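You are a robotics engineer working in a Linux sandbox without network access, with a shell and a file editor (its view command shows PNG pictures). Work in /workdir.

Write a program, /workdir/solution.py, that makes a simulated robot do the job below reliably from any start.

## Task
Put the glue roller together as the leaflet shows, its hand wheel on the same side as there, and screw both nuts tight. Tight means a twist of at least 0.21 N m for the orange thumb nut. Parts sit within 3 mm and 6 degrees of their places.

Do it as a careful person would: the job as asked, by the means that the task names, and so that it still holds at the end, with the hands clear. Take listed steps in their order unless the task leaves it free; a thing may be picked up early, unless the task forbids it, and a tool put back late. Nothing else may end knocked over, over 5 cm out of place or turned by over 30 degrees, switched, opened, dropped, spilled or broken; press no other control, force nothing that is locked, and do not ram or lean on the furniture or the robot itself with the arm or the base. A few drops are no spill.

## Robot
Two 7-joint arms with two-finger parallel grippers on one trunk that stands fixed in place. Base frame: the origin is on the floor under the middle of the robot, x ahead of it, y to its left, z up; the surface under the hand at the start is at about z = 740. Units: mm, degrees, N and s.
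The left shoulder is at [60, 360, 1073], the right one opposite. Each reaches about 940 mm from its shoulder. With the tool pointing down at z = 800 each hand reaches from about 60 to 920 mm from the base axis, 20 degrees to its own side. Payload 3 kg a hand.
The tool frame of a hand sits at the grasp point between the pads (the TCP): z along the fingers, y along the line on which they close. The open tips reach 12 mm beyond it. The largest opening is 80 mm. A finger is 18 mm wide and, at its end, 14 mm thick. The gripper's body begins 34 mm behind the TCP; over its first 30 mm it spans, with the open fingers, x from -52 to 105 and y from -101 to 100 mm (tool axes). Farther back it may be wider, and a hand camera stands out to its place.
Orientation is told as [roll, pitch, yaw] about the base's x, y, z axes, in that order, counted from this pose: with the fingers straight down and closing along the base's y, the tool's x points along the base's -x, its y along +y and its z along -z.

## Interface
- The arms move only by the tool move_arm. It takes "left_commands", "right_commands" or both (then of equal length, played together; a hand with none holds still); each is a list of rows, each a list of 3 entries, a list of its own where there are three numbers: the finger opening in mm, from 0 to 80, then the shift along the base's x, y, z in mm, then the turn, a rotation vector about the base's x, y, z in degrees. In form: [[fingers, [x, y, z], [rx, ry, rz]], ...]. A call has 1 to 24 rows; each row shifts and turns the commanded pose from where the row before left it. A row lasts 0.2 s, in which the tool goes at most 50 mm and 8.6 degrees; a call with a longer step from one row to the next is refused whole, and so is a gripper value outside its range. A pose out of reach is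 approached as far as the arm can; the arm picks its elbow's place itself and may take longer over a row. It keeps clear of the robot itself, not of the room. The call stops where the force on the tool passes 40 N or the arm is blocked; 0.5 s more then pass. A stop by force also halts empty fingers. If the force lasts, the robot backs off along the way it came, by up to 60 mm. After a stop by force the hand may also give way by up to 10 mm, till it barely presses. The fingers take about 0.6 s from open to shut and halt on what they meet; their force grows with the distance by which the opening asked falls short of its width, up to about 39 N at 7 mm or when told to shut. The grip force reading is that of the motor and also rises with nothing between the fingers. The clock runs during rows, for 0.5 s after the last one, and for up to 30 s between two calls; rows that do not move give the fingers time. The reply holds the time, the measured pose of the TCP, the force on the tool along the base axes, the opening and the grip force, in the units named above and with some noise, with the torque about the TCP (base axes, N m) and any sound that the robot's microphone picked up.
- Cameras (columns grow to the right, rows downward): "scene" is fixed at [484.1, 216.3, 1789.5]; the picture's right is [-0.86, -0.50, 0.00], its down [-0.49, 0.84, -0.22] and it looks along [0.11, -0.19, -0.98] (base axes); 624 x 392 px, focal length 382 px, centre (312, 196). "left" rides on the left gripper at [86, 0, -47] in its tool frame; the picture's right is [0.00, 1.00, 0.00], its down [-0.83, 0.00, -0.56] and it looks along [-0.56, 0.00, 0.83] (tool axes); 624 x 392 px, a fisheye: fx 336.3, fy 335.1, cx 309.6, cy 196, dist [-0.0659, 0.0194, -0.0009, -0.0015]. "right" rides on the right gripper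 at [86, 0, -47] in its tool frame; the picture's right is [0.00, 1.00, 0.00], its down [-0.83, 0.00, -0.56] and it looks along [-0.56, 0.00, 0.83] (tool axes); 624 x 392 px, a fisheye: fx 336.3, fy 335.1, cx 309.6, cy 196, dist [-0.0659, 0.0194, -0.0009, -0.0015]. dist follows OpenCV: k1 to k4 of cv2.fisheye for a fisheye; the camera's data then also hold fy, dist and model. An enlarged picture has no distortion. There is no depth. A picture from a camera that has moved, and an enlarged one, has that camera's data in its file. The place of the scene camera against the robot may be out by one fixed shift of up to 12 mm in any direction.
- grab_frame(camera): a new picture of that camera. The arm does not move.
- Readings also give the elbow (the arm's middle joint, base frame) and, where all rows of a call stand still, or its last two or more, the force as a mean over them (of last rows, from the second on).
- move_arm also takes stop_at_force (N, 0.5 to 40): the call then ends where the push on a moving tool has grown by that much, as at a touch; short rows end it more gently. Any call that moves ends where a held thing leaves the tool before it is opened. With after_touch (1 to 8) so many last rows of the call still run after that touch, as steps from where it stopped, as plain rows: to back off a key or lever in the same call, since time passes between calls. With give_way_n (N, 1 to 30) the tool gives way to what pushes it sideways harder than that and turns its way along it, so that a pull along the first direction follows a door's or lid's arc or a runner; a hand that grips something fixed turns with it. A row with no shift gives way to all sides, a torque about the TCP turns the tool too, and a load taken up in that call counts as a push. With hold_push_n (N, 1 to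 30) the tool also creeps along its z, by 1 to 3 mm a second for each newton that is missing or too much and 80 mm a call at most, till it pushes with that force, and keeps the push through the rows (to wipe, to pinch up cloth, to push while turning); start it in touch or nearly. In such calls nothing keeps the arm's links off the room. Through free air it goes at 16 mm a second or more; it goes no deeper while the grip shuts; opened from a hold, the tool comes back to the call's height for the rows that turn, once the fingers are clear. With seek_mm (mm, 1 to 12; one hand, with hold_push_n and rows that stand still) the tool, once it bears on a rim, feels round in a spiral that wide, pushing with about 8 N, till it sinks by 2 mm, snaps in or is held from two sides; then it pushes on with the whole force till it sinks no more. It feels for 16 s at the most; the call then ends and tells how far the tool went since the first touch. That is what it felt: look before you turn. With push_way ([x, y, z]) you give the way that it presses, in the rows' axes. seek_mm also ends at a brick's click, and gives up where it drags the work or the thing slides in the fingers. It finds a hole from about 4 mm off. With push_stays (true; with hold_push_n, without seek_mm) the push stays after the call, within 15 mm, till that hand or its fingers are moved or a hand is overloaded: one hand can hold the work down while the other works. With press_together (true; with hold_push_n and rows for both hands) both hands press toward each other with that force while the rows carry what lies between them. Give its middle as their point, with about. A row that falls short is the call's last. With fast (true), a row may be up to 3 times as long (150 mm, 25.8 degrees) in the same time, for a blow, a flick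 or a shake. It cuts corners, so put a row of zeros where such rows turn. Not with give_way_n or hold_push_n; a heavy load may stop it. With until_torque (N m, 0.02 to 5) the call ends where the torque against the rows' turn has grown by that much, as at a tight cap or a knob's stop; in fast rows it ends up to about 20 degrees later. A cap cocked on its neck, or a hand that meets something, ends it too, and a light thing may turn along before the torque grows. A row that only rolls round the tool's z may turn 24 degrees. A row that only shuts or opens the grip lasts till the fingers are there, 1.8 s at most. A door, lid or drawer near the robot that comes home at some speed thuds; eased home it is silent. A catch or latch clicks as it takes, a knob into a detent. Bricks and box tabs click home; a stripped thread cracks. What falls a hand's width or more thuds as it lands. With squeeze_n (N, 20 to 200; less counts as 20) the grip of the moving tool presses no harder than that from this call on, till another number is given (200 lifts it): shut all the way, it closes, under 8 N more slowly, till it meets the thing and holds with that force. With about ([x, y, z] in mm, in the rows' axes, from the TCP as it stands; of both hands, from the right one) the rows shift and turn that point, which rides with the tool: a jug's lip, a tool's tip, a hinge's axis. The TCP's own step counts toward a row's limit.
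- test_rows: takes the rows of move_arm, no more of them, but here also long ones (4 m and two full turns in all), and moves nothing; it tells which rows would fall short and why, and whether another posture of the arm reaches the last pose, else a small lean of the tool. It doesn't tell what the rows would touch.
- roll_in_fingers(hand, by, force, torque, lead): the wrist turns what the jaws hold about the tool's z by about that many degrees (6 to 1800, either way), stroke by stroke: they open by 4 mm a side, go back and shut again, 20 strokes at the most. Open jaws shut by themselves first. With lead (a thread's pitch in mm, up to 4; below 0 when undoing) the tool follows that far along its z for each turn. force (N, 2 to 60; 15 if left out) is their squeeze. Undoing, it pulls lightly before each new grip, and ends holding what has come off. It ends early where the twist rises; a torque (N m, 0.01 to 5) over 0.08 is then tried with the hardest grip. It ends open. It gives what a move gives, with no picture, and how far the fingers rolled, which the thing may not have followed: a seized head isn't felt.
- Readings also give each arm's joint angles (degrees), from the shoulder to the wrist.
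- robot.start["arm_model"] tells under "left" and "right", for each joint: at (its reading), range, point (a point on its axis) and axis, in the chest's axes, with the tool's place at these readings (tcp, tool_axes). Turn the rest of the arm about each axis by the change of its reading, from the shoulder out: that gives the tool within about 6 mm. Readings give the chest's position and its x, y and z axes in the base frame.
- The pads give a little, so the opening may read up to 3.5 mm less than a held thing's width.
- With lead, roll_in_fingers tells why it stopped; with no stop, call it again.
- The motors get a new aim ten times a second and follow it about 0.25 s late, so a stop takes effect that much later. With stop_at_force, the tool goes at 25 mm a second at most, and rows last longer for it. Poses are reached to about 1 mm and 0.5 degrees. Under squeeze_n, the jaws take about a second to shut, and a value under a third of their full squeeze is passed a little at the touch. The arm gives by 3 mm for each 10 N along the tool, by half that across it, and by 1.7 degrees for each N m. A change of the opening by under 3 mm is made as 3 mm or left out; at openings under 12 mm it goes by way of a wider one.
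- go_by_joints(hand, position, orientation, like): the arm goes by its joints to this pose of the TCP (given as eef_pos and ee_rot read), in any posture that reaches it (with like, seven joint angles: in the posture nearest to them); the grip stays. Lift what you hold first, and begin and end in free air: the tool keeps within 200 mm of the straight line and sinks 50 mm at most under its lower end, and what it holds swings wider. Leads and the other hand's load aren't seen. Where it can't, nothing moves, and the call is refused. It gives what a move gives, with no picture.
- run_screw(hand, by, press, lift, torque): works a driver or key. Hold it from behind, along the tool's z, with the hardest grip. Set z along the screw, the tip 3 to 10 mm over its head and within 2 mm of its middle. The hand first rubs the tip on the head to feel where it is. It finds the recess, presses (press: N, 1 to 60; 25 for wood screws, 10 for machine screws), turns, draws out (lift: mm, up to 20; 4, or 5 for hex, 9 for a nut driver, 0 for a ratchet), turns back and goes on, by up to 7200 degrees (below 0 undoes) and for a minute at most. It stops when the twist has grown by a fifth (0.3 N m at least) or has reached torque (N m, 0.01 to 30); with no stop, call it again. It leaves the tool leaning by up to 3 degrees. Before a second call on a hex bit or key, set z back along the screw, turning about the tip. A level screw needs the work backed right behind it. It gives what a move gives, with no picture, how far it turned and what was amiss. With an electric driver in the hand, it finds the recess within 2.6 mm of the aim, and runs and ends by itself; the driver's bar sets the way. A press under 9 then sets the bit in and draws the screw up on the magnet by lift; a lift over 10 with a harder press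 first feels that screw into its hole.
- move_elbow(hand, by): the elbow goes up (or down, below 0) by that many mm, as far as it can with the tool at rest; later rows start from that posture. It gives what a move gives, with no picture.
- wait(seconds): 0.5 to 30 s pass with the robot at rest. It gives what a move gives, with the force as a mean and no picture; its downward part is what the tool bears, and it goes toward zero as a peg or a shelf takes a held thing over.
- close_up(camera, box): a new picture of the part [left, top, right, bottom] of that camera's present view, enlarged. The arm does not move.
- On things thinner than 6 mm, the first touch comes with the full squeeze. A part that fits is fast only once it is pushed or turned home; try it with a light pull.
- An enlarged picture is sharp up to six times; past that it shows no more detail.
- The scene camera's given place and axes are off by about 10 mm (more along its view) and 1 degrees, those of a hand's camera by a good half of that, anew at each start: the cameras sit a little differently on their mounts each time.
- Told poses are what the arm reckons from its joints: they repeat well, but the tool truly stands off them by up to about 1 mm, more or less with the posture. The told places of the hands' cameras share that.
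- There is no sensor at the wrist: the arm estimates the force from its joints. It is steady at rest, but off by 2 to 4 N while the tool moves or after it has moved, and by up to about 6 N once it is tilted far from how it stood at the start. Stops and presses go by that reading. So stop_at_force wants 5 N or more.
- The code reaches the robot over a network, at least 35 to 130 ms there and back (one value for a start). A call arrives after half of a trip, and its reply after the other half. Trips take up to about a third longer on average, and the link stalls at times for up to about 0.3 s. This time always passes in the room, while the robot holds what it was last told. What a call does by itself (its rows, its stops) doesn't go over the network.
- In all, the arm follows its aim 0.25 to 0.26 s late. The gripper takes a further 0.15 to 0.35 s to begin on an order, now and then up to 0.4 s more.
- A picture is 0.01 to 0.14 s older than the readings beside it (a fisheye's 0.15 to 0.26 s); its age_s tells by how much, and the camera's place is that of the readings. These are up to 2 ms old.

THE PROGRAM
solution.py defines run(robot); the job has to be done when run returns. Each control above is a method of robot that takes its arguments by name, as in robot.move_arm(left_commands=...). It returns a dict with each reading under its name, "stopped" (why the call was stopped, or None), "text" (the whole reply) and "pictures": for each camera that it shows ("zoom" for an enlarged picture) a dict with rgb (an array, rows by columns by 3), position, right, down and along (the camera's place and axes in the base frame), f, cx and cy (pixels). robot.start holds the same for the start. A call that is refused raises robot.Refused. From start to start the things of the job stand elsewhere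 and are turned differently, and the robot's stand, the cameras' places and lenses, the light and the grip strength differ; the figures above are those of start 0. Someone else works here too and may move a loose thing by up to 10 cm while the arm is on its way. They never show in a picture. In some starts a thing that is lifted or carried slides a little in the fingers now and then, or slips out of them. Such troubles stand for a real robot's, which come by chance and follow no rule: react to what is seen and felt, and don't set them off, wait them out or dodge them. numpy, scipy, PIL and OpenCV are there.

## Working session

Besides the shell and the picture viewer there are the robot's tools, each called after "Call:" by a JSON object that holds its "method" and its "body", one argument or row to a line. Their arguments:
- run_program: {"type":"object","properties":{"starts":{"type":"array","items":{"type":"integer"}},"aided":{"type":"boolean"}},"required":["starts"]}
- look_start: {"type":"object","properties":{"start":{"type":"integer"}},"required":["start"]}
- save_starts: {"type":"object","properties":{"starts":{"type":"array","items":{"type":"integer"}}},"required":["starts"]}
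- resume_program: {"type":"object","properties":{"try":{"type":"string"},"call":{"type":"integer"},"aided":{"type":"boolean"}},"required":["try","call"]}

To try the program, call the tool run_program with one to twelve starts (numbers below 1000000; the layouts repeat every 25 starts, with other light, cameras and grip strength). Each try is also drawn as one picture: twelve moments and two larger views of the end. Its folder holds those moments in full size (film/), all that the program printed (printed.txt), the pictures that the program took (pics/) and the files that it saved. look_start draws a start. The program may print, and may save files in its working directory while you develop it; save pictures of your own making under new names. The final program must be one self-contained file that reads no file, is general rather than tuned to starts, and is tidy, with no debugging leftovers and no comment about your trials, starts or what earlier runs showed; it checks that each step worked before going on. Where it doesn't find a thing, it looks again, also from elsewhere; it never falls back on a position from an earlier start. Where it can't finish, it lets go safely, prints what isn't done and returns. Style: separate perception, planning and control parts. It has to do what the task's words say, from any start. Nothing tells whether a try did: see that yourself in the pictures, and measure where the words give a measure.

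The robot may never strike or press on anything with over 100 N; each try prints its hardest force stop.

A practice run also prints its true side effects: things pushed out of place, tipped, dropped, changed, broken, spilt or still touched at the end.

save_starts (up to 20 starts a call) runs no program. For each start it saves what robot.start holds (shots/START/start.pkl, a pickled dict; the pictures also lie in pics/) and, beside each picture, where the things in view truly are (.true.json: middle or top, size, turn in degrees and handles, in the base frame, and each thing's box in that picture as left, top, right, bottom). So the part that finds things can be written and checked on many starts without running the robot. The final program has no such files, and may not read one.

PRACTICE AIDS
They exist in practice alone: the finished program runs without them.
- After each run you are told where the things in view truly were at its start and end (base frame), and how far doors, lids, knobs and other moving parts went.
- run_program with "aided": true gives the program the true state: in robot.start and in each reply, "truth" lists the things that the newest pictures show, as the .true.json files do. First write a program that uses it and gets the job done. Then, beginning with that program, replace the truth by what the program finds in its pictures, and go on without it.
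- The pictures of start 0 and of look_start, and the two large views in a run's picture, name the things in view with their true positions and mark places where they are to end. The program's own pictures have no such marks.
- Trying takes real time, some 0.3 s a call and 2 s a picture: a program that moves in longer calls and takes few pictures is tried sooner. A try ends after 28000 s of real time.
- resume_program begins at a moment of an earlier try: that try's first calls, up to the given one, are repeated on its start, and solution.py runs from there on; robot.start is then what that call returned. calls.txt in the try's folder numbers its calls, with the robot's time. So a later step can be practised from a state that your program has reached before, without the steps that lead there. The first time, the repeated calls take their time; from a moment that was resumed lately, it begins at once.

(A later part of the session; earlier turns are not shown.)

```bash
cd /workdir && cat src/30_planning.py src/40_control.py
```

```text
# ======================================================================================
# Planning: reach, free room, routes, viewpoints, grasps, and drawing the frame nearer
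# ======================================================================================
DOWN = turn(EY, 180)
CEILING = TABLE_TOP + 155
TRAVEL_ROOM = 12.0


@dataclass(eq=False)
class Postures:
    """For each tool pose: its cost (inf if out of reach), the wrist's turn, and balls round the forearm."""
    cost: np.ndarray
    twist: np.ndarray
    bearing: np.ndarray
    balls: np.ndarray


class Kinematics:
    """An arm with its elbow up, measured from the robot's model of it."""

    def __init__(self, model, chest):
        points, axes = apply(chest, model["point"]), np.array(model["axis"]) @ chest[:3, :3].T
        tool = chest @ pose(model["tcp"], np.array(model["tool_axes"]).T)
        self.shoulder, elbow, wrist = points[0], points[3], points[4]
        self.upper, self.fore = np.linalg.norm(elbow - self.shoulder), np.linalg.norm(wrist - elbow)
        self.droop = np.arccos(abs(unit(wrist - elbow) @ axes[4]))
        x, y, z = -apply(inverse(tool), wrist)
        self.back, self.aside = z, np.hypot(x, y)
        turns = np.sign(axes[6] @ tool[:3, 2]) * (np.array(model["range"][6]) - model["at"][6])
        self.mid_twist, self.free_twist = turns.mean() - np.degrees(np.arctan2(y, x)), np.ptp(turns) / 2 - 14

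    def postures(self, tools):
        tools = np.asarray(tools)
        along = tools[..., :3, 2]
        hub = tools[..., :3, 3] - self.back * along
        forearm = unit(unit(hub - self.shoulder) - 0.6 * EZ)
        for _ in range(6):
            outward = unit(forearm - (forearm * along).sum(-1, keepdims=True) * along)
            line = hub - self.aside * outward - self.shoulder
            length = np.linalg.norm(line, axis=-1, keepdims=True)
            inner = (self.fore ** 2 + length ** 2 - self.upper ** 2) / (2 * self.fore * length)
            slope = np.arcsin(line[..., 2:] / length) - np.arccos(np.clip(inner, -1, 1)) - self.droop
            forearm = unit(line * (1, 1, 0)) * np.cos(slope) + EZ * np.sin(slope)
        sideways = np.cross(along, outward)
        twist = np.degrees(np.arctan2((tools[..., :3, 0] * sideways).sum(-1), (tools[..., :3, 0] * outward).sum(-1)))
        twist = wrap(twist - self.mid_twist)
        stretch = length[..., 0] / (self.upper + self.fore)
        bend = np.degrees(np.arccos(np.clip((forearm * along).sum(-1), -1, 1)))
        forward = (outward * line).sum(-1) > 0
        cost = (np.maximum(stretch - 0.94, 0) / 0.04) ** 2 + (np.maximum(35 - bend, 0) / 15) ** 2 + (
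            np.maximum(np.abs(twist) - self.free_twist + 25, 0) / 25) ** 2
        able = (stretch < 0.99) & (stretch > 0.33) & (bend > 14) & forward & (np.abs(twist) < self.free_twist)
        wrist = self.shoulder + line
        balls = [wrist - back * forearm + side * sideways for back in (0, 90, 180) for side in (-75, 0, 75)]
        return Postures(np.where(able, cost, np.inf), twist + self.mid_twist,
                        np.degrees(np.arctan2(line[..., 1], line[..., 0])), np.stack(balls, -2))

    def split(self, tools):
        """Each pose's lean from the vertical, as a rotation vector, and its turn as the wrist is wound."""
        tools, postures = np.asarray(tools), self.postures(tools)
        axes = np.cross(-EZ, tools[:, :3, 2])
        leans = unit(axes) * np.arctan2(np.linalg.norm(axes, axis=1), -tools[:, 2, 2])[:, None]
        across = Rotation.from_rotvec(-leans).apply(tools[:, :3, 0])
        wound = postures.bearing - postures.twist
        return np.degrees(leans), wound + wrap(np.degrees(np.arctan2(across[:, 1], across[:, 0])) - wound) - 180

    def sweep(self, start, goal):
        """Poses on the straight way, turning the way round that the wrist's range allows."""
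        leans, spins = self.split([start, goal])
        count = int(max(np.linalg.norm(goal[:3, 3] - start[:3, 3]) / 25,
                        np.hypot(spins[1] - spins[0], np.linalg.norm(leans[1] - leans[0])) / 7.5)) + 1
        shares = np.arange(1, count + 1) / count
        return [pose(start[:3, 3] + share * (goal[:3, 3] - start[:3, 3]))
                @ turn(leans[0] + share * (leans[1] - leans[0]))
                @ turn(EZ, spins[0] + share * (spins[1] - spins[0])) @ DOWN for share in shares]


class Obstacles:
    """The table and some of the things on it."""
    BALL_RADIUS = 58.0

    def __init__(self, things):
        self.things = list(things)
        self.clouds = [apply(thing.pose, thing.solids.cloud) for thing in self.things]
        self.boxes = np.array([(cloud.min(0), cloud.max(0)) for cloud in self.clouds]).reshape(-1, 2, 3)

    def _near(self, points, enough):
        gaps = np.maximum(self.boxes[:, 0] - points.max(0), points.min(0) - self.boxes[:, 1]).max(1)
        return [(self.things[k], self.clouds[k]) for k in np.flatnonzero(gaps < enough + 5)]

    def room(self, solids, place, enough):
        """Free distance round these solids, counted up to `enough`."""
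        points, back = apply(place, solids.cloud), inverse(place)
        least = min(enough, points[:, 2].min() - TABLE_TOP)
        for thing, cloud in self._near(points, enough):
            reach = least + thing.kind.berth
            if least > -3:
                least = min(solids.clearance(apply(back, cloud), reach),
                            thing.solids.clearance(apply(inverse(thing.pose), points), reach)) - thing.kind.berth
        return least

    def way_room(self, kinematics, tools, bodies, enough):
        """Least room along these tool poses for the bodies (solids, pose in the tool); -inf if out of reach."""
        postures = kinematics.postures(tools)
        if not np.isfinite(postures.cost).all() or np.abs(np.diff(postures.twist)).max(initial=0) > 60:
            return -np.inf
        balls, reach = postures.balls.reshape(-1, 3), enough + self.BALL_RADIUS
        least = min([reach, balls[:, 2].min() - TABLE_TOP - BOARD_THICKNESS] + [
            thing.solids.clearance(apply(inverse(thing.pose), balls), reach)
            for thing, _ in self._near(balls, reach)]) - self.BALL_RADIUS
        for tool, (solids, place) in itertools.product(tools, bodies):
            if least > 0:
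                least = self.room(solids, tool @ place, least)
        return least

    def hide(self, points, eye):
        """Which of the points some thing hides from the eye."""
        hidden = np.zeros(len(points), bool)
        for thing, _ in self._near(np.vstack([points, eye]), 0):
            back = inverse(thing.pose)
            hidden |= thing.solids.hides(apply(back, points), apply(back, eye))
        return hidden


def lowest(tool, bodies):
    return min(apply(tool @ place, solids.corners)[:, 2].min() for solids, place in bodies)


def raised(tool, bodies):
    """The pose straight above this one from which the bodies pass over everything but the leaflet."""
    return shift(z=max(0.0, CEILING - lowest(tool, bodies))) @ tool


def line(start, goal, spacing):
    count = int(max(difference(start, goal)) / spacing) + 1
    return [blend(start, goal, k / count) for k in range(count + 1)]


def plan_route(arm, obstacles, goal):
    """Poses that lead up, across and to the place above the goal from which the tool sinks to it."""
    bodies, kinematics = arm.bodies(), arm.kinematics
    first, last = raised(arm.aim, bodies), raised(goal, bodies)
    wanted = min([TRAVEL_ROOM] + [obstacles.way_room(kinematics, [end], bodies, TRAVEL_ROOM) - 1
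                                  for end in (first, last)])

    def drawn_back(tool, by):
        return pose(by * unit((kinematics.shoulder - tool[:3, 3]) * (1, 1, 0)) + by / 4 * EZ) @ tool

    for by in (0, 40, 90, 160, 240):
        corners = [first, drawn_back(first, by), drawn_back(last, by), last] if by else [first, last]
        way = [raised(tool, bodies) for a, b in zip(corners, corners[1:]) for tool in kinematics.sweep(a, b)]
        if obstacles.way_room(kinematics, way, bodies, TRAVEL_ROOM) >= max(wanted, 2):
            return [first] + way
    return None


def in_sight(arm, tool, point, radius, obstacles):
    """Whether the hand's camera, with the tool at this pose, sees round the point."""
    view = tool @ arm.camera.mount @ arm.camera.correction
    points = point + radius * np.array([(0, 0, 0), EX, -EX, EY, -EY])
    pixels = arm.camera.pixels(apply(inverse(view), points))
    back = inverse(tool)
    eye = apply(back, view[:3, 3])
    local = apply(back, points)
    return bool(((pixels > 8) & (pixels < PICTURE_SIZE - 8)).all()
                and not arm.hand.hides(local, eye + 35 * unit(local[0] - eye)).any()
                and not obstacles.hide(points, view[:3, 3]).any())


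def plan_view(arm, obstacles, blockers, point, radius, distance, earlier=()):
    """A pose from which the camera sees the point, if possible from another side than the earlier eyes did."""
    mount = arm.camera.mount @ arm.camera.correction
    outward = unit((point - arm.kinematics.shoulder) * (1, 1, 0))
    tools, costs = [], []
    for lean, yaw, aim in itertools.product((0, 14, 28, -14), range(0, 360, 20), (4, 16)):
        tool = turn(np.cross(outward, EZ), lean) @ turn(EZ, yaw) @ DOWN
        sight = (tool @ mount @ turn(EX, aim))[:3, 2]
        steepness = angle_between(sight, -EZ)
        sameness = sum(np.exp(-(angle_between(sight, point - eye) / 35) ** 2) for eye in earlier)
        for stretch in (1.0, 1.25):
            tools.append(pose(point - stretch * distance * sight - (tool @ mount)[:3, 3]) @ tool)
            costs.append(6 * sameness + ((steepness - 30) / 16) ** 2 + abs(lean) / 40 + 3 * (stretch - 1))
    tools = np.array(tools)
    spins = arm.kinematics.split(np.concatenate([tools, arm.aim[None]]))[1]
    costs = (np.array(costs) + arm.kinematics.postures(tools).cost + np.abs(spins[:-1] - spins[-1]) / 250
             + np.linalg.norm(tools[:, :3, 3] - arm.aim[:3, 3], axis=1) / 500)
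    for k in np.argsort(costs)[:np.isfinite(costs).sum()]:
        tool = tools[k]
        if (lowest(tool, arm.bodies()) > CEILING - 1 and in_sight(arm, tool, point, radius, blockers)
                and obstacles.way_room(arm.kinematics, [tool], arm.bodies(), 25) >= 20
                and plan_route(arm, obstacles, tool)):
            return tool
    return None


# ======================================================================================
# Control: one arm's moves, grip and pictures
# ======================================================================================
class Setback(Exception):
    """A step did not work out; it may be tried again after a new look."""


class Arm:
    """Keeps the pose that the arm was last told (aim), what it reads, and what it holds."""

    def __init__(self, robot, side):
        self.robot, self.side = robot, side
        start = robot.start
        chest = pose(start["chest position"], np.array(start["chest axes"]).T)
        self.kinematics = Kinematics(start["arm_model"][side], chest)
        self.read(start)
        self.aim, self.opening = self.tool, min(self.gap, FULL_OPENING)
        self.camera = Camera(start["pictures"][side], self.tool)
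        self.load, self.in_hand = None, None

    def read(self, reply):
        def value(name):
            return np.array(reply[f"{self.side}_{name}"], float)

        rotation = Rotation.from_euler("xyz", value("ee_rot"), degrees=True).as_matrix()
        self.tool = pose(value("eef_pos"), rotation) @ DOWN
        self.gap, self.force, self.moment = float(value("finger_gap")), value("contact_force"), value("moment")
        self.stopped, self.report = reply["stopped"], reply["text"]

    @property
    def hand(self):
        return hand_solids(round(self.gap), round(self.gap))

    def bodies(self):
        return [(self.hand, np.eye(4))] + ([(self.load.solids, self.in_hand)] if self.load else [])

    def _send(self, rows, **options):
        """Play rows; False if the arm stopped or fell short."""
        try:
            self.read(self.robot.move_arm(**{f"{self.side}_commands": rows}, **options))
        except self.robot.Refused as refusal:
            raise Setback(f"a move was refused: {refusal}") from refusal
        return not self.stopped and "out of reach" not in self.report

    def follow(self, way, step=45.0, **options):
        """Go through these poses in rows of at most `step` mm; False if the arm did not get there."""
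        rows = []
        for goal in way:
            move, spin = goal[:3, 3] - self.aim[:3, 3], rotation_vector(goal @ inverse(self.aim))
            count = int(max(np.linalg.norm(move) / step, np.linalg.norm(spin) / 8.3)) + 1
            rows += [[self.opening, (move / count).tolist(), (spin / count).tolist()]] * count
            self.aim = goal
        for first in range(0, len(rows), 24):
            if not self._send(rows[first:first + 24], **options):
                self.aim = self.tool
                return False
        if max(difference(self.aim, self.tool)) > 5:
            self.aim = self.tool
            return False
        return True

    def feel_to(self, goal, step=5.0, force=12.0):
        """Go there slowly; False at a touch."""
        return self.follow([goal], step, stop_at_force=force)

    def set_fingers(self, opening):
        self.opening = float(np.clip(opening, 0, FULL_OPENING))
        self._send([[self.opening, [0, 0, 0], [0, 0, 0]]])

    def photograph(self, point, radius):
        """An enlarged picture of what lies within the radius round a point."""
        view = self.tool @ self.camera.mount @ self.camera.correction
        seen = apply(inverse(view), point)
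        middle = np.clip(self.camera.pixels(seen), 30, PICTURE_SIZE - 30)
        half = max(50.0, self.camera.focal[0] * np.arctan(radius / np.linalg.norm(seen)))
        box = np.r_[np.maximum(middle - half, 0), np.minimum(middle + half, PICTURE_SIZE)]
        shot = self.robot.close_up(camera=self.side, box=box.astype(int).tolist())["pictures"]["zoom"]
        self.camera.note(shot, self.tool)
        return Picture(shot, self.camera, self.hand)
```

```bash
cd /workdir && cat src/50_survey.py hooks.py ex_survey.py build.py dev.py sh.py cmp.py tab.py
```

```text
# ======================================================================================
# The bench: what is known to be where, and the looks that keep that true
# ======================================================================================
WORK_AREA = np.array([(490.0, -570.0), (990.0, 570.0)])
PARTS = [step.kind for step in STEPS]
BOARDS = (ROLLER_BOARD, BEARING_BOARD)
SURE_SCORE = 0.63
MOST_ODDNESS = 2.0


def grid(low, high, spacing):
    """Middles of cells of about that size that fill a rectangle."""
    size = np.asarray(high) - low
    counts = np.maximum(np.round(size / spacing), 1).astype(int)
    return [low + (np.array(cell) + 0.5) * size / counts for cell in np.ndindex(*counts)]


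def oddness(patch, kind):
    """How unlike that kind of part a patch is: 0 at best, inf for the wrong colour."""
    sides = np.sort(kind.shape.solids.high - kind.shape.solids.low)
    usual = sides[1] * sides[2] * (0.6 if kind.rolls else 0.9)
    if patch.colour == kind.colour or {patch.colour, kind.colour} == {"gold", "orange"}:
        return abs(np.log(patch.area / usual)) + (patch.colour != kind.colour)
    return np.inf


class Bench:
    def __init__(self, robot):
        self.arms = [Arm(robot, "left"), Arm(robot, "right")]
        self.things = []
        self.survey_eyes = {}

    def all_of(self, *kinds):
        return [thing for thing in self.things if thing.kind in kinds]

    @property
    def frame(self):
        return self.all_of(FRAME)[0]

    def others(self, *left_out):
        held = [arm.load for arm in self.arms]
        return [thing for thing in self.things if thing not in left_out and thing not in held]

    def nearest_arm(self, point):
        return min(self.arms, key=lambda arm: np.linalg.norm(point[:2] - arm.kinematics.shoulder[:2]))

    def missing(self):
        return [kind for kind in dict.fromkeys(PARTS) if len(self.all_of(kind)) < PARTS.count(kind)]

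    def set_frame(self, place):
        self.frame.pose = on_table(place)
        for thing in self.things:
            if thing.step:
                thing.pose = self.frame.pose @ thing.step.seat

    @staticmethod
    def rest_pose(arm):
        x, y, _ = arm.kinematics.shoulder
        return shift(x + 390, y + 160 * np.sign(y), TABLE_TOP + 310) @ DOWN

    def is_parked(self, arm):
        return difference(arm.aim, self.rest_pose(arm))[0] < 20

    def park(self, arm):
        if not self.is_parked(arm):
            self._travel(arm, self.rest_pose(arm))

    def travel(self, arm, goal):
        """Bring the tool to the goal, with the other arm out of the way."""
        for other in self.arms:
            if other is not arm:
                self.park(other)
        self._travel(arm, goal)

    def _travel(self, arm, goal):
        way = plan_route(arm, Obstacles(self.others()), goal)
        if way is None:
            raise Setback("no free way leads there")
        if not arm.follow(way, 35.0) or (difference(arm.aim, goal)[0] > 0.01 and not arm.feel_to(goal)):
            raise Setback(f"the {arm.side} arm was stopped on its way: {arm.stopped or 'out of reach'}")

    def go_and_see(self, arm, point, radius, distance, earlier=(), blockers=()):
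        """Go where the camera sees round the point; False if there is no such place."""
        obstacles = Obstacles(self.others())
        tool = plan_view(arm, obstacles, Obstacles(blockers), point, 0.5 * radius, distance, earlier)
        if tool is None:
            tool = plan_view(arm, obstacles, Obstacles([]), point, 0.2 * radius, distance, earlier)
        if tool is not None:
            self.travel(arm, tool)
        return tool is not None

    def first_look(self):
        """Find the leaflet and the frame, with the hand higher than anything on the table."""
        for (ahead, aside), arm in itertools.product(((560, 70), (500, 200), (620, 0)), self.arms):
            side = np.sign(arm.kinematics.shoulder[1])
            self.travel(arm, shift(ahead, side * aside, TABLE_TOP + 320) @ turn(EZ, -side * aside / 8)
                        @ turn(EY, -20) @ DOWN)
            picture = arm.photograph(np.array([830, 0, TABLE_TOP + 20]), 290)
            reds = sorted(colour_patches(picture, ["red"], height=TABLE_TOP + 30), key=lambda patch: -patch.area)
            places = {FRAME: [seed for red in reds[:2] for seed in grid(red.centre[:2] - 72, red.centre[:2] + 72, 48)],
                      LEAFLET: grid((800, -300), (1150, 300), 36)}
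            for kind, seeds in places.items():
                if seeds and not self.all_of(kind):
                    match = search(kind, seeds, [picture], 24, blockers=self.things)
                    if match.score > GOOD_SCORE and match.seen > 0.3:
                        self.things.append(Thing(kind, on_table(match.pose)))
            if len(self.all_of(FRAME, LEAFLET)) == 2:
                return
        raise Setback("the frame or the leaflet is not to be seen")

    def measure_frame(self, arm, count):
        """Look at the frame from several sides, which also tells how the camera sits on the hand."""
        pictures, sightings, blockers = [], [], self.others(self.frame)
        views = itertools.cycle([((0, -18, 50), 135, 320), ((-45, 0, 85), 90, 175), ((45, 0, 85), 90, 175)])
        for spot, radius, distance in itertools.islice(views, count):
            point = apply(self.frame.pose, spot)
            if self.go_and_see(arm, point, 0.7 * radius, distance, [picture.eye for picture in pictures]):
                picture = arm.photograph(point, radius)
                match = search(FRAME, [self.frame.centre], [picture], 18, blockers=blockers)
                if match.score > GOOD_SCORE and same_pose(FRAME, match.pose, self.frame.pose, 30, 15):
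                    pictures.append(picture)
                    sightings.append(match.pose)
        match = calibrate(pictures, sightings, blockers) if len(pictures) > 1 else None
        if match is None or match.score <= GOOD_SCORE:
            raise Setback("the frame is not where it was")
        self.set_frame(match.pose)

    def photograph_patch(self, arm, patch, waiting, count, distance, earlier=()):
        """Get that many pictures of a patch, and on the way of the waiting ones that show well."""
        tall = self.all_of(FRAME, LEAFLET) if patch.colour else []
        while len(patch.pictures) < count:
            eyes = list(earlier) + [picture.eye for picture in patch.pictures]
            if not self.go_and_see(arm, patch.centre, patch.radius, distance, eyes, tall):
                return
            eye = (arm.tool @ arm.camera.mount)[:3, 3]
            for other in [patch] + waiting:
                sight = eye - other.centre
                if other is patch or (
                        len(other.pictures) < count and np.linalg.norm(sight) < 1.35 * distance
                        and angle_between(sight, EZ) < 52
                        and all(angle_between(sight, picture.eye - other.centre) > 28 for picture in other.pictures)
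                        and in_sight(arm, arm.tool, other.centre, 0.7 * other.radius, Obstacles(tall))):
                    other.pictures.append(arm.photograph(other.centre, other.radius))

    def look_over(self, arm, low, high):
        """Look over this arm's share of a rectangle of the table; give the unexplained patches in it."""
        tiles = [Patch(None, np.r_[middle, TABLE_TOP + 10], 0, 165) for middle in grid(low, high, 270)
                 if self.nearest_arm(middle) is arm]
        for k, tile in enumerate(tiles):
            eyes = self.survey_eyes.setdefault(tuple(np.round(tile.centre / 100)), [])
            self.photograph_patch(arm, tile, [] if eyes else tiles[k + 1:], 1, 320, eyes)
            eyes += [picture.eye for picture in tile.pictures]
        tiles = [tile for tile in tiles if tile.pictures]
        if tiles:
            self.find_furniture(arm, [tile.pictures[0] for tile in tiles])
        return self.patches_in(tiles)

    def find_furniture(self, arm, pictures):
        leaflet = self.all_of(LEAFLET)[0]
        match = fit(LEAFLET, leaflet.pose, pictures, ON_TABLE, 5, self.others(leaflet))
        if match.score > GOOD_SCORE:
            leaflet.pose = on_table(match.pose)
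        if all(self.nearest_arm(board.centre) is not arm for board in self.all_of(*BOARDS)):
            seeds = [seed for seed in grid(WORK_AREA[0] + 90, WORK_AREA[1] - 90, 60) if self.nearest_arm(seed) is arm]
            matches = {kind: search(kind, seeds, pictures, 30) for kind in BOARDS if not self.all_of(kind)}
            kind = max(matches, key=lambda kind: matches[kind].score + 0.12 * (kind is ROLLER_BOARD), default=None)
            if kind and matches[kind].score > 0.35:
                self.things.append(Thing(kind, on_table(matches[kind].pose)))

    def patches_in(self, tiles):
        colours = sorted({kind.colour for kind in PARTS})
        return [patch for tile in tiles for patch in colour_patches(tile.pictures[0], colours, self.others())
                if np.abs(patch.centre - tile.centre).max() < tile.radius
                and (patch.centre[:2] > WORK_AREA[0]).all() and (patch.centre[:2] < WORK_AREA[1]).all()]

    def explained(self, patch):
        return any(thing.solids.distance(apply(inverse(thing.pose), patch.centre[None]))[0] < 10
                   or np.linalg.norm(thing.centre - patch.centre) < 18
                   for thing in self.all_of(*PARTS) if thing in self.others())

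    def identify(self, found):
        """Find out which missing parts the patches are, the likeliest ones first."""
        patches = []
        for patch in sorted(found, key=lambda patch: -patch.area):
            if not any(other.colour == patch.colour and np.linalg.norm(other.centre - patch.centre) < 20
                       for other in patches):
                patch.radius = 1.15 * patch.radius + 30
                patches.append(patch)

        def least_oddness(patch):
            return min([oddness(patch, kind) for kind in self.missing()], default=np.inf)

        for limit in (0.7, MOST_ODDNESS):
            for arm in sorted(self.arms, key=self.is_parked):
                while mine := sorted([patch for patch in patches if least_oddness(patch) < limit
                                      and self.nearest_arm(patch.centre) is arm and not self.explained(patch)],
                                     key=lambda patch: (-len(patch.pictures), least_oddness(patch))):
                    patches.remove(mine[0])
                    self.photograph_patch(arm, mine[0], mine[1:], 2, 290)
                    self.recognise(arm, mine[0])
                    mine[0].pictures.clear()

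    def recognise(self, arm, patch):
        """Note the missing part that a patch turns out to be; a doubtful one gets a second look."""
        kinds = [kind for kind in self.missing() if oddness(patch, kind) < MOST_ODDNESS]
        for second_look in (False, True):
            if len(patch.pictures) < 2:
                return
            matches = {kind: search(kind, [patch.centre], patch.pictures, 56 if kind.rolls else 24,
                                    (0, 7, 14) if kind.rolls else (0, BOARD_THICKNESS), self.others())
                       for kind in kinds}
            kinds = sorted((kind for kind in kinds if matches[kind].score > 0.35 and matches[kind].tint > 0.15),
                           key=lambda kind: -matches[kind].score)
            for kind in kinds:
                match = matches[kind]
                rests = abs(Obstacles(self.others()).room(kind.shape.solids, match.pose, 5)) < 3
                if rests and match.seen > (0.3 if second_look else 0.6) and match.score > (
                        SURE_SCORE - 0.08 * (second_look + kind.rolls)):
                    self.things.append(Thing(kind, match.pose))
                    return
            if not kinds or second_look:
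                return
            eyes = [picture.eye for picture in patch.pictures]
            centre = apply(matches[kinds[0]].pose, kinds[0].shape.centre)
            patch = Patch(patch.colour, centre, patch.area, kinds[0].shape.radius + 25)
            self.photograph_patch(arm, patch, [], 2, 250, eyes)
# ---- development hooks (never in the final file)
import pickle as _pickle, time as _time, sys as _sys, traceback as _tb
np.set_printoptions(precision=2, suppress=True, linewidth=200)
_LOG = dict(pictures=[], events=[], truth={})
_T0 = _time.time()
_STATE = dict(calls=0, time=0.0)
def _show(T): return f'{T[:3,3]} {Rotation.from_matrix(T[:3,:3]).as_euler("xyz",degrees=True)}'
def _say(*a): print(f'[{_STATE["calls"]} {_STATE["time"]:.0f}s r{_time.time()-_T0:.0f}]', *a, flush=True)
class _Spy:
    def __init__(s, robot):
        s._r = robot; s.start = robot.start; s.Refused = robot.Refused; s._note(robot.start)
    def _note(s, r):
        for t in r.get('truth', []) or []:
            _LOG['truth'][(t['name'], tuple(t['centre']))] = (_STATE['calls'], t)
    def __getattr__(s, n):
        f = getattr(s._r, n)
        def g(**k):
            r = f(**k); _STATE['calls'] += 1; _STATE['time'] = r.get('time', _STATE['time']); s._note(r)
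            if r.get('stopped'): _say('STOPPED', r['stopped'])
            for l in r['text'].split('\n'):
                if 'joints allow' in l or not l.strip(): continue
                if ': ' not in l[:26] and n != 'close_up' or 'sound' in l or 'reach' in l: _say('   TEXT', l[:400])
            return r
        return g
_photograph = Arm.photograph
def _photo(self, point, radius):
    p = _photograph(self, point, radius); p.number = len(_LOG['pictures'])
    _LOG['pictures'].append(dict(call=_STATE['calls'], side=self.side, told=p.told, tool=p.tool, gap=self.gap, focal=p.focal, middle=p.middle,
        point=np.array(point), radius=radius, correction=self.camera.correction.copy(), certainty=self.camera.certainty.copy(), aim=self.aim, read=self.tool, mount=self.camera.mount))
    return p
Arm.photograph = _photo
_fit, _search, _calibrate = fit, search, calibrate
_DEPTH = [0]
def _record(what, kind, m, pictures, **k):
    _LOG['events'].append(dict(what=what, kind=kind.name, pose=m.pose.copy(), score=m.score, seen=m.seen, tint=m.tint, pictures=[p.number for p in pictures], **k))
    _say(f'  {what} {kind.name} p{[p.number for p in pictures]} {m.score:.2f} seen {m.seen:.2f} tint {m.tint:.2f} {_show(m.pose)}', k.get('note', ''))
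def fit(kind, start, pictures, *a, **k):
    m = _fit(kind, start, pictures, *a, **k)
    if not _DEPTH[0]:
        d = inverse(start) @ m.pose
        _record('fit', kind, m, pictures, start=start.copy(), note=f'moved {d[:3,3]} {rotation_vector(d)}')
    return m
def search(kind, seeds, pictures, *a, **k):
    _DEPTH[0] += 1
    try: m = _search(kind, seeds, pictures, *a, **k)
    finally: _DEPTH[0] -= 1
    _record('search', kind, m, pictures, seeds=np.array(seeds))
    return m
def calibrate(pictures, *a):
    m = _calibrate(pictures, *a); c = pictures[0].camera; sd = np.sqrt(np.diag(np.linalg.inv(c.certainty)))
    _say('calibrated', c.correction[:3, 3], rotation_vector(c.correction), 'sd', sd[:3], np.degrees(sd[3:]))
    return m
_patches_in = Bench.patches_in
def _pi(self, tiles):
    r = _patches_in(self, tiles); pictures = [t.pictures[0] for t in tiles]
    _LOG['events'].append(dict(what='patches', pictures=[p.number for p in pictures], things=[(t.kind.name, t.pose.copy()) for t in self.others()]))
    _say('patches', ' | '.join(f'{p.colour} {p.centre[0]:.0f},{p.centre[1]:.0f} a{p.area:.0f}' for p in r))
    return r
Bench.patches_in = _pi
def _dump(bench):
    _LOG['things'] = [(t.kind.name, t.pose, STEPS.index(t.step) if t.step else None) for t in bench.things]
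    _LOG['cameras'] = {a.side: (a.camera.correction, a.camera.certainty, a.camera.mount) for a in bench.arms}
    _pickle.dump(_LOG, open('log.pkl', 'wb'))
def run(robot):
    bench = Bench(_Spy(robot))
    try:
        bench.first_look()
        patches = []
        for arm in bench.arms:
            bench.measure_frame(arm, 6)
            patches += bench.look_over(arm, *WORK_AREA)
        bench.identify(patches)
        for again in range(2):
          if bench.missing():
            _say('second pass', [k.name for k in bench.missing()])
            for arm in bench.arms[::-1]:
                if bench.missing(): bench.identify(bench.look_over(arm, *WORK_AREA))
    except Exception:
        _tb.print_exc(file=_sys.stdout)
    _dump(bench)
    print(' ' * 2000)
    _say('missing', [k.name for k in bench.missing()], len(bench.things), 'pictures', len(_LOG['pictures']))
"""build.py [dev files...]: join src/*.py (and the dev files) into solution.py"""
import glob,sys
text=''.join(open(f).read() for f in sorted(glob.glob('/workdir/src/*.py')))
open('/workdir/lib.py','w').write(text)
if sys.argv[1:]!=['lib']:
    for f in sys.argv[1:]: text+='\n\n'+open(f).read()
    open('/workdir/solution.py','w').write(text)
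import pickle,time,sys,glob,json
from lib import *
from sheet import sheet
np.set_printoptions(precision=2,suppress=True,linewidth=170)
def rpy(T): return Rotation.from_matrix(T[:3,:3]).as_euler('xyz',degrees=True)
def show(T): return f'{T[:3,3]} {rpy(T)}'
def draw(pic,items,z=1,flip=True):
    im=cv2.resize(pic.rgb[:,:,::-1],None,fx=z,fy=z,interpolation=cv2.INTER_CUBIC)
    cols=[(255,255,0),(255,0,255),(0,255,0),(0,0,255)]
    for j,(kind,T) in enumerate(items):
        s=kind.shape;idx=s.facing(apply(inverse(T),pic.eye));P=apply(T,s.points[idx])
        for u in pic.project(P[pic.shows(P)]):cv2.circle(im,tuple(int(a) for a in ((u+.5)*z-.5)*16),12,cols[j%4],-1,cv2.LINE_AA,4)
    return np.ascontiguousarray(im[::-1,::-1]) if flip else im
KINDS={k.name:k for k in (FRAME,LEAFLET,BEARING_BOARD,ROLLER_BOARD,*PARTS)}
class Run:
    def __init__(s,name):
        s.dir=sorted(glob.glob(f'/workdir/runs/{name}*'))[-1] if not str(name).startswith('/') else name
        s.log=pickle.load(open(s.dir+'/log.pkl','rb'));s.files=sorted(glob.glob(s.dir+'/pics/*_zoom.png'),key=lambda f:int(f.split('/')[-1].split('_')[0]))
        s.start=int(s.dir.split('start')[-1].split('_')[0]);s.events=s.log['events']
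    def pic(s,n,final=False):
        m=s.log['pictures'][n];cam=Camera.__new__(Camera);cam.correction,cam.certainty,cam.mount=s.log['cameras'][m['side']] if final else (m['correction'],m['certainty'],m['mount'])
        T=m['told'];shot=dict(rgb=cv2.imread(s.files[n])[:,:,::-1].copy(),f=m['focal'],cx=m['middle'][0],cy=m['middle'][1],position=T[:3,3],right=T[:3,0],down=T[:3,1],along=T[:3,2])
        p=Picture(shot,cam,hand_solids(round(m['gap']),round(m['gap'])));p.number=n;return p
    def things(s): return [Thing(KINDS[n],T,STEPS[k] if k is not None else None) for n,T,k in s.log['things']]
    def sheet(s,numbers,out='tmp/a.png',cols=4,scale=.7,marks=True):
        ims=[];labels=[]
        for n in numbers:
            ev=[e for e in s.events if n in e['pictures'] and 'kind' in e] if marks else []
            best={}
            for e in ev:
                if e['kind'] not in best or len(e['pictures'])<=2:best[e['kind']]=e
            ims.append(draw(s.pic(n),[(KINDS[e['kind']],e['pose']) for e in best.values()]));labels.append(f'{n} '+' '.join(f"{e['kind'][:6]} {e['score']:.2f}" for e in best.values()))
        sheet(ims,out,cols,scale,labels)
from dev import *
a=sys.argv;ns=[int(x) for x in a[2].split(',')];Run(a[1]).sheet(ns,cols=min(4,len(ns)),scale=float(a[3]) if len(a)>3 else .7,marks=len(a)<5)
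from dev import *
from tab import things
NAMES={'glue roller frame':'frame','steel glue roller':'steel roller','rubber pressure roller':'rubber roller','bronze bottom bearing':'bronze bearing','tall nylon bearing':'nylon bearing','blue cap bearing':'blue cap','orange thumb nut':'thumb nut'}
def truth(start): return [(NAMES.get(t['name'],t['name']),np.array(t['centre']),t) for t in things(start%25)]
if __name__=='__main__':
  for a in sys.argv[1:]:
    r=Run(a);T=truth(r.start);out=[]
    for th in r.things():
        c=[(np.linalg.norm(x-th.centre),x) for n,x,t in T if n==th.kind.name]
        if c:
            d,x=min(c,key=lambda v:v[0])
            if d>2.2:out.append(f'{th.kind.name} {th.centre} off {th.centre-x}')
    good=[];bad=[]
    for e in r.events:
        if e['what']=='search' and KINDS[e['kind']] in PARTS:
            c=apply(e['pose'],KINDS[e['kind']].shape.centre);ok=any(n==e['kind'] and np.linalg.norm(x-c)<3.5 for n,x,t in T)
            (good if ok else bad).append((e['score'],e['kind'][:3],e['pictures'][0]))
    f=lambda L:' '.join(f'{k}{s:.2f}@{p}' for s,k,p in L)
    print(r.dir.split('/')[-1],len(r.things()),'pics',len(r.files),'| low true',f(sorted(good)[:3]),'| high false',f(sorted(bad)[::-1][:3]),'|',out)
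import json,glob,sys
def things(s):
    out={}
    for f in glob.glob(f'shots/{s}/pics/*.true.json'):
        for t in json.load(open(f))['things']:
            out[(t['name'],tuple(t['centre']))]=t
    return list(out.values())
if __name__=='__main__':
  import collections
  D=collections.defaultdict(list)
  for s in list(range(28))+[50,51]:
    for t in things(s): D[t['name']].append((s,t))
  for n,L in D.items():
    print(n,len(L),set(tuple(t['size']) for s,t in L), set(k for s,t in L for k in t))
    print('  ',' | '.join(f"{s}:{t['centre'][0]:.0f},{t['centre'][1]:.0f},{t['centre'][2]:.0f} y{t['yaw']:.0f}"+(f" T{t['tilt']}" if t.get('tilt') else '') for s,t in L))
```

```bash
cd /workdir && grep -n "TEXT\|STOPPED\|Setback\|calibrated" runs/011_start10/printed.txt runs/011_start23/printed.txt | cut -c1-420; ls runs/011_start10; tail -5 runs/011_start10/calls.txt | cut -c1-300; ./py tab.py | cut -c1-1800
```

```text
runs/011_start10/printed.txt:10:[16 36s r24] calibrated [2.79 1.55 5.93] [-0.28 -0.01 -0.11] sd [0.48 0.29 0.37] [0.03 0.11 0.17]
runs/011_start10/printed.txt:22:[37 85s r53] calibrated [4.28 2.6  3.03] [ 0.29 -0.34  0.53] sd [0.49 0.29 0.36] [0.03 0.12 0.17]
runs/011_start10/printed.txt:70:    raise Setback(f"the {arm.side} arm was stopped on its way: {arm.stopped or 'out of reach'}")
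runs/011_start10/printed.txt:71:<run_path>.Setback: the right arm was stopped on its way: out of reach
runs/011_start23/printed.txt:10:[16 37s r24] calibrated [  5.93  -4.31 -11.7 ] [ 0.25 -0.21 -0.02] sd [0.51 0.28 0.38] [0.03 0.11 0.17]
runs/011_start23/printed.txt:22:[38 87s r53] calibrated [-1.87  1.94 -8.89] [-0.03 -0.05  0.97] sd [0.52 0.29 0.39] [0.03 0.12 0.18]
runs/011_start23/printed.txt:60:    raise Setback(f"the {arm.side} arm was stopped on its way: {arm.stopped or 'out of reach'}")
runs/011_start23/printed.txt:61:<run_path>.Setback: the right arm was stopped on its way: out of reach
calls.txt
film
film.png
log.pkl
pics
printed.txt
solution.py
80 158.6 s move_arm
81 158.7 s close_up
82 163.4 s move_arm
83 163.6 s close_up
84 170.0 s move_arm
glue roller frame 30 {(200.0, 140.0, 128.0)} {'centre', 'yaw', 'size', 'foot_top_z', 'tilt', 'box', 'name'}
   0:750,80,804 y106 | 1:770,-49,804 y-178 | 2:748,38,804 y71 | 3:789,26,804 y-24 | 4:658,-23,804 y-178 | 5:740,-16,804 y-114 | 6:742,84,804 y-63 | 7:759,0,804 y-160 | 8:740,-22,804 y-93 | 9:794,-79,804 y157 | 10:746,-38,804 y-93 | 11:740,-27,804 y-95 | 12:749,-8,804 y-104 | 13:738,-20,804 y-90 | 14:742,-17,804 y-96 | 15:746,29,804 y149 | 16:774,-20,804 y-110 | 17:738,30,804 y-90 | 18:665,-70,804 y6 | 19:740,-28,804 y-109 | 20:756,-77,804 y-78 | 21:770,4,804 y-90 | 22:791,-89,804 y-82 | 23:774,-14,804 y-78 | 24:738,30,804 y-90 | 25:750,80,804 y106 | 26:770,-49,804 y-178 | 27:748,38,804 y71 | 50:750,80,804 y106 | 51:770,-49,804 y-178
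glue trough 30 {(108.0, 58.0, 30.0)} {'centre', 'yaw', 'size', 'foot_top_z', 'tilt', 'box', 'name'}
   0:589,364,763 y46 | 1:569,241,763 y126 | 2:625,355,763 y-113 | 3:625,268,763 y-71 | 4:566,318,762 y-127 T7 | 5:552,198,761 y-107 T8 | 6:542,348,760 y97 T8 | 7:580,327,763 y-73 | 8:600,332,763 y121 | 9:663,233,763 y99 | 10:621,350,763 y-135 | 11:574,283,763 y41 T7 | 12:545,367,761 y113 T9 | 13:609,360,763 y167 | 14:599,235,763 y33 | 15:605,313,763 y-172 | 16:567,293,762 y118 T8 | 17:652,432,763 y90 | 18:596,245,763 y128 | 19:568,363,763 y68 | 20:610,147,763 y-16 | 21:575,244,763 y158 | 22:625,308,763 y83 | 23:611,223,763 y115 | 24:579,331,763 y-148 | 25:589,364,763 y46 | 26:570,241,763 y126 | 27:625,356,763 y-113 | 50:589,364,763 y46 | 51:570,241,763 y126
steel glue roller 30 {(198.0, 50.0, 50.0)} {'centre', 'yaw', 'size', 'foot_top_z', 'tilt', 'box', 'name'}
   0:798,347,778 y-90 | 1:785,236,778 y-91 | 2:874,393,767 y-152 T8 | 3:842,307,778 y-93 | 4:857,354,768 y-50 T7 | 5:862,283,769 y6 T2 | 6:785,351,778 y-90 | 7:865,337,769 y23 T2 | 8:845,281,769 y152 T9 | 9:834,177,778 y-92 | 10:805,252,778 y-94 | 11:800,250,778 y-87 | 12:825,340,769 y-145 T8 | 13:908,224,763 y38 T87 | 14:791,255,778 y-94 | 15:825,274,770 y-81 T9 | 16:798,247,778 y-90 | 17:875,387,769 y30 T8 | 18:792,252,778 y-97 | 19:864,344,766 y-127 T4 | 20:789,178,778 y-89 | 21:785,257,778 y-89 | 22:835,233,770 y-153 T9 | 23:860,277,769 y-21 T8 | 24:792,297,778 y-94 | 25:798,347,778 y-90 | 26:785,235,778 y-91 | 27:874,394,767 y-152 T8 | 50:798,347,778 y-90 | 51:785,235,778 y-91
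rubber pressure roller 30 {(172.0, 36.0, 36.0)} {'centre', 'yaw', 'size', 'foot_top_z', 'tilt', 'box', 'name'}
   0:710,360,772 y-90 | 1:698,249,772 y-91 | 2:721,336,772 y-91 | 3:755,325,772 y-93 | 4:711,290,772 y-89 | 5:702,264,772 y-89 | 6:697,364,772 y-90 | 7:709,314,772 y-89 | 8:710,260,772 y-90 | 9:746,192,772 y-92 | 10:718,270,772 y-94 | 11:712,259,772 y-87 | 12:685,296,772 y-93 | 13:695,293,772 y-108 | 14:704,275,772 y-94 | 15:704,309,772 y-93 | 16:710,260,772 y-90 | 17:718,350,772 y-97 | 18:706,275,772 y-97 | 19:700,295,772 y-89 | 20:701,189,772 y-89 | 21:696,268,772 y-89 | 22:701,221,772 y-100 | 23:705,259,772 y-88 | 24:705,315,772 y-94 | 25:710,360,772 y-90 | 26:698,249,772 y-91 | 27:720,336,772 y-91 | 50:710,360,772 y-90 | 51:698,249,772 y-91
bronze bottom bearing 60 {(19.0, 36.0, 18.0)} {'centre', 'yaw', 'size', 'foot_top_z', 'tilt', 'box', 'name'}
   0:795,-346,749 y30 | 0:721,-202,757 y172 | 1:746,-209,757 y6 | 1:829,-246,757 y42 | 2:670,-398,749 y101 | 2:720,-248,757 y-95 | 3:763,-147,757 y-90 | 3:600,-327,749 y-10 | 4:680,-158,757 y-110 | 4:713,-209,757 y-90 | 5:738,-218,757 y-162 | 5:750,-385,757 y10 | 6:737,-349,749 y-178 | 6:564,-222,752 y-170 T28 | 7:700,-202,757 y-81 | 7:540,-236,749 y-15 | 8:752,-232,757 y-179 | 8:638,-407,757 y177 | 9:840,-451,757 y139 | 9:839,-322,757 y-174 | 10:684,-249,757 y119 | 10:566,-344,753 y-167 T32 | 11:565,-193,749 y-171 | 11:713,-259,757 y-90 | 12:713,-197,757 y-90 | 12:754,-335,757 y-48 | 13:713,-197,757 y-90 | 13:852,-263,754 y-68 T14 | 14:739,-197,757 y-173 | 14:547,-365,749 y-101 | 15:684,-150,757 y-6 | 15:583,-379,754 y-11 T15 | 16:700,-228,757 y-87 | 16:854,-318,753 y144 T30 | 17:685,-159,757 y-174 | 17:580,-258,757 y152 | 18:809,-450,749 y74 | 18:748,-258,757 y-87 | 19:740,-193,757 y-94 | 19:706,-397,757 y143 | 20:713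,-247,757 y-90 | 20:854,-365,753 y-54 T30 | 21:739,-210,757 y-106 | 21:619,-348,757 y84 | 22:634,-503,749 y70 | 22:736,-343,757 y-114 | 23:756,-422,755 y45 T20 | 23:713,-318,757 y5 | 24:793,-397,749 y-90 | 24:539,-258,749 y-120 | 25:795,-346,749 y30 | 25:721,-202,757 y172 | 26:746,-209,757 y6 | 26:829,-246,757 y42 | 27:670,-398,749 y101 | 27:720,-248,757 y-95 | 50:795,-346,749 y30 | 50:721,-202,757 y172 | 51:746,-209,757 y6 | 51:829,-246,757 y42
tall nylon bearing 60 {(19.0, 36.0, 43.0)} {'centre', 'yaw', 'size', 'foot_top_z', 'tilt', 'box', 'name'}
   0:855,-112,761 y15 | 0:603,-304,769 y-13 | 1:801,-151,766 y-35 T20 | 1:787,-325,769 y67 | 2:779,-133,769 y17 | 2:822,-211,769 y-116 | 3:830,-123,769 y120 | 3:771,-312,769 y-178 | 4:839,-80,761 y-45 | 4:875,-313,761 y-92 | 5:845,-179,753 y2 T80 | 5:781,-261,769 y-90 | 6:846,-86,766 y127 T20 | 6:783,-190,769 y56 | 7:766,-149,769 y32 | 7:796,-209,769 y-90 | 8:851,-77,761 y-150 | 8:696,-279,769 y-144 | 9:863,-263,769 y175 | 9:927,-405,761 y24 | 10:857,-61,761 y43 | 10:778,-247,769 y-143 | 11:864,-99,761 y167 | 11:871,-347,761 y-117 | 12:768,-174,769 y155 | 12:676,-401,769 y-135 | 13:850,-119,761 y-58 | 13:774,-297,769 y-157 | 14:814,-205,769 y172 | 14:856,-289,766 y-100 T15 | 15:796,-147,769 y-90 | 15:814,-196,769 y155 | 16:835,-187,769 y-129 | 16:829,-255,769 y-24 | 17:875,-58,761 y132 | 17:686,-229,769 y89 | 18:842,-199,766 y82 T20 | 18:870,-328,761 y167 | 19:846,-199,766 y73 T20 | 19:767,-305,769 y153 | 20:796,-247,769 y-90 | 20:717,-420,769 y-50 | 21:877,-124,761 y28 | 21:796,-259,769 y-90 | 22:827,-254,769 y-75 | 22:799,-434,769 y-6 | 23:810,-133,755 y-71 T76 | 23:887,-366,761 y-92 | 24:838,-19,761 y-169 | 24:846,-324,766 y-89 T20 | 25:855,-112,761 y15 | 25:603,-304,769 y-13 | 26:801,-152,766 y-36 T20 | 26:787,-325,769 y67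 | 27:779,-133,769 y17 | 27:822,-211,769 y-115 | 50:855,-112,761 y15 | 50:603,-304,769 y-13 | 51:801,-152,766 y-36 T20 | 51:787,-325,769 y67
blue cap bearing 60 {(19.0, 36.0, 17.0)} {'centre', 'yaw', 'size', 'foot_top_z', 'tilt', 'box', 'name'}
   0:849,-179,754 y83 T17 | 0:789,-241,757 y167 | 1:846,-310,754 y-106 T20 | 1:628,-378,757 y-136 | 2:854,-278,752 y36 T30 | 2:561,-279,752 y47 T30 | 3:696,-291,757 y19 | 3:823,-336,757 y98 | 4:749,-306,757 y69 | 4:659,-270,757 y-3 | 5:781,-323,757 y-90 | 5:681,-366,757 y165 | 6:558,-283,749 y-79 | 6:858,-264,749 y83 | 7:780,-287,757 y-67 | 7:708,-268,757 y35 | 8:856,-254,749 y-161 | 8:784,-351,757 y-168 | 9:842,-383,757 y103 | 9:696,-388,757 y-134 | 10:857,-248,750 y4 T90 | 10:878,-353,749 y76 | 11:837,-240,757 y-157 | 11:738,-302,757 y-175 | 12:856,-274,749 y150 | 12:811,-319,757 y2 | 13:851,-349,752 y-159 T30 | 13:563,-362,752 y58 T31 | 14:765,-367,757 y118 | 14:819,-359,757 y-107 | 15:680,-326,757 y174 | 15:849,-333,754 y-111 T16 | 16:796,-321,757 y-90 | 16:624,-342,757 y-147 | 17:850,-322,753 y-87 T16 | 17:825,-272,757 y-120 | 18:842,-270,756 y51 T23 | 18:799,-370,757 y-116 | 19:848,-297,754 y-120 T16 | 19:849,-356,754 y-40 T17 | 20:562,-376,752 y64 T30 | 20:765,-421,757 y4 | 21:770,-365,757 y146 | 21:562,-410,753 y-90 T14 | 22:864,-406,749 y47 | 22:677,-371,757 y-9 | 23:869,-313,749 y91 | 23:833,-249,757 y159 | 24:866,-253,749 y42 | 24:739,-291,757 y-139 | 25:849,-179,754 y83 T17 | 25:789,-241,757 y167 | 26:845,-310,754 y-106 T20 | 26:628,-378,757 y-136 | 27:854,-278,752 y36 T30 | 27:561,-279,752 y47 T30 | 50:849,-178,754 y83 T17 | 50:789,-241,757 y167 | 51:845,-310,754 y-106 T20 | 51:628,-378,757 y-136
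bridge bar 60 {(18.0, 60.0, 8.0)} {'centre', 'yaw', 'size', 'foot_top_z', 'tilt', 'box', 'name'}
   0:673,-254,752 y-155 | 0:880,-255,744 y-157 | 1:839,-375,752 y110 T15 | 1:746,-389,752 y-59 | 2:777,-287,752 y146 | 2:693,-339,752 y-59 | 3:874,-265,752 y34 | 3:784,-217,752 y-39 | 4:715,-254,752 y110 | 4:683,-349,752 y-82 | 5:698,-322,752 y-90 | 5:850,-309,744 y0 | 6:713,-221,752 y-90 | 6:687,-266,752 y-121 | 7:864,-223,744 y29 | 7:673,-335,752 y-148 | 8:728,-379,752 y9 | 8:683,-383,752 y7 | 9:772,-337,752 y-152 | 9:672,-458,752 y116 | 10:729,-322,752 y-123 | 10:713,-383,752 y-90 | 11:581,-412,752 y-168 | 11:541,-287,744 y162 | 12:783,-256,752 y43 | 12:877,-355,744 y-93 | 13:693,-300,752 y-38 | 13:792,-382,752 y-168 | 14:714,-323,752 y-86 | 14:698,-407,752 y-4 | 15:547,-261,744 y177 | 15:634,-363,752 y-27 | 16:543,-312,744 y60 | 16:713,-383,752 y-90 | 17:713,-271,752 y-90 | 17:757,-345,752 y-21 | 18:668,-322,752 y53 | 18:775,-308,752 y-130 | 19:734,-254,752 y83 | 19:616,-373,752 y-102 | 20:639,-385,752 y86 | 20:571,-457,748 y-172 T36 | 21:692,-378,752 y-84 | 21:872,-360,744 y123 | 22:735,-398,752 y-78 | 22:561,-465,749 y-94 T10 | 23:756,-259,752 y6 | 23:681,-374,752 y-77 | 24:801,-264,752 y-151 | 24:690,-358,752 y97 | 25:673,-254,752 y-155 | 25:880,-255,744 y-157 | 26:839,-375,752 y110 T15 | 26:746,-389,752 y-59 | 27:777,-287,752 y146 | 27:693,-339,752 y-59 | 50:673,-254,752 y-155 | 50:880,-254,744 y-157 | 51:839,-375,752 y110 T15 | 51:746,-389,752 y-59
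feed table 30 {(112.0, 52.0, 24.0)} {'centre', 'yaw', 'size', 'foot_top_z', 'tilt', 'box', 'name'}
   0:597,-102,760 y26 | 1:578,-239,760 y30 T8 | 2:595,-180,760 y-124 | 3:670,-178,760 y-90 | 4:620,-178,760 y-90 | 5:618,-263,760 y2 | 6:567,-88,759 y62 T8 | 7:620,-178,760 y-90 | 8:569,-202,759 y129 T8 | 9:649,-256,760 y-34 | 10:620,-228,760 y-90 | 11:620,-228,760 y-90 | 12:612,-252,760 y159 | 13:609,-194,760 y-34 | 14:592,-254,760 y47 | 15:620,-178,760 y-90 | 16:570,-194,759 y-41 T7 | 17:583,-139,760 y66 | 18:620,-228,760 y-90 | 19:640,-248,760 y-100 | 20:577,-281,760 y-31 T8 | 21:604,-236,760 y-12 | 22:651,-258,760 y96 | 23:628,-197,760 y101 | 24:590,-140,760 y43 | 25:597,-102,760 y26 | 26:578,-239,760 y30 T8 | 27:595,-180,760 y-124 | 50:597,-102,760 y26 | 51:578,-239,760 y30 T8
orange thumb nut 60 {(30.0, 30.0, 17.0)} {'centre', 'yaw', 'size', 'foot_top_z', 'tilt', 'box', 'name'}
   0:733,-266,756 y134 | 0:547,-202,748 y146 | 1:568,-371,749 y-54 T7 | 1:576,-424,749 y96 T7 | 2:752,-197,756 y-21 | 2:608,-331,756 y166 | 3:587,-242,748 y45 | 3:714,-361,756 y-11 | 4:554,-354,748 y-172 | 4:551,-262,748 y73 | 5:623,-341,756 y89 | 5:575,-422,753 y150 T50 | 6:804,-285,756 y145 | 6:735,-180,756 y84 | 7:551,-312,748 y128 | 7:570,-369,749 y51 T7 | 8:589,-422,756 y68 | 8:538,-308,748 y-159 | 9:597,-387,748 y-52 | 9:880,-313,756 y-88 | 10:620,-330,756 y-90 | 10:597,-423,752 y-16 T47 | 11:620,-330,756 y-90 | 11:651,-402,756 y-70 | 12:669,-336,756 y-178 | 12:566,-406,751 y71 T43 | 13:733,-402,756 y-146 | 13:620,-390,756 y-90 | 14:697,-270,756 y158 | 14:620,-376,756 y-20 | 15:847,-269,749 y174 T7 | 15:741,-289,756 y-74 | 16:643,-413,756 y118 | 16:862,-374,748 y52 | 17:855,-199,748 y83 | 17:620,-340,756 y-90 | 18:549,-303,748 y-177 | 18:558,-420,748 y143 | 19:713,-340,756 y-20 | 19:544,-302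,748 y-79 | 20:822,-421,756 y-17 | 20:732,-314,756 y-25 | 21:547,-351,748 y-150 | 21:700,-302,756 y-105 | 22:546,-354,748 y149 | 22:592,-421,756 y-36 | 23:587,-328,756 y167 | 23:557,-414,748 y-65 | 24:651,-244,756 y117 | 24:617,-313,756 y-129 | 25:733,-266,756 y134 | 25:547,-202,748 y146 | 26:568,-372,749 y-54 T7 | 26:576,-424,749 y96 T7 | 27:752,-197,756 y-21 | 27:608,-331,756 y166 | 50:733,-266,756 y134 | 50:547,-202,748 y146 | 51:568,-372,749 y-54 T7 | 51:576,-424,749 y96 T7
bearing board 14 {(250.0, 260.0, 8.0)} {'centre', 'yaw', 'size', 'foot_top_z', 'tilt', 'box', 'name'}
   0:708,-190,744 y-90 | 2:708,-240,744 y-90 | 4:708,-240,744 y-90 | 9:758,-340,744 y-90 | 12:708,-290,744 y-90 | 17:708,-240,744 y-90 | 18:708,-290,744 y-90 | 19:708,-290,744 y-90 | 20:708,-340,744 y-90 | 21:708,-290,744 y-90 | 25:708,-190,744 y-90 | 26:708,-290,744 y-90 | 27:708,-240,744 y-90 | 50:708,-190,744 y-90
roller board 16 {(250.0, 260.0, 42.0)} {'centre', 'yaw', 'size', 'foot_top_z', 'tilt', 'box', 'name'}
   1:695,239,761 y-91 | 3:753,315,761 y-93 | 5:700,254,761 y-89 | 6:695,354,761 y-90 | 7:708,304,761 y-89 | 8:708,250,761 y-90 | 10:715,260,761 y-94 | 11:710,248,761 y-87 | 13:691,284,761 y-108 | 14:701,265,761 y-94 | 15:701,300,761 y-93 | 16:708,250,761 y-90 | 22:697,212,761 y-100 | 23:704,249,761 y-88 | 24:703,305,761 y-94 | 51:696,239,761 y-91
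```

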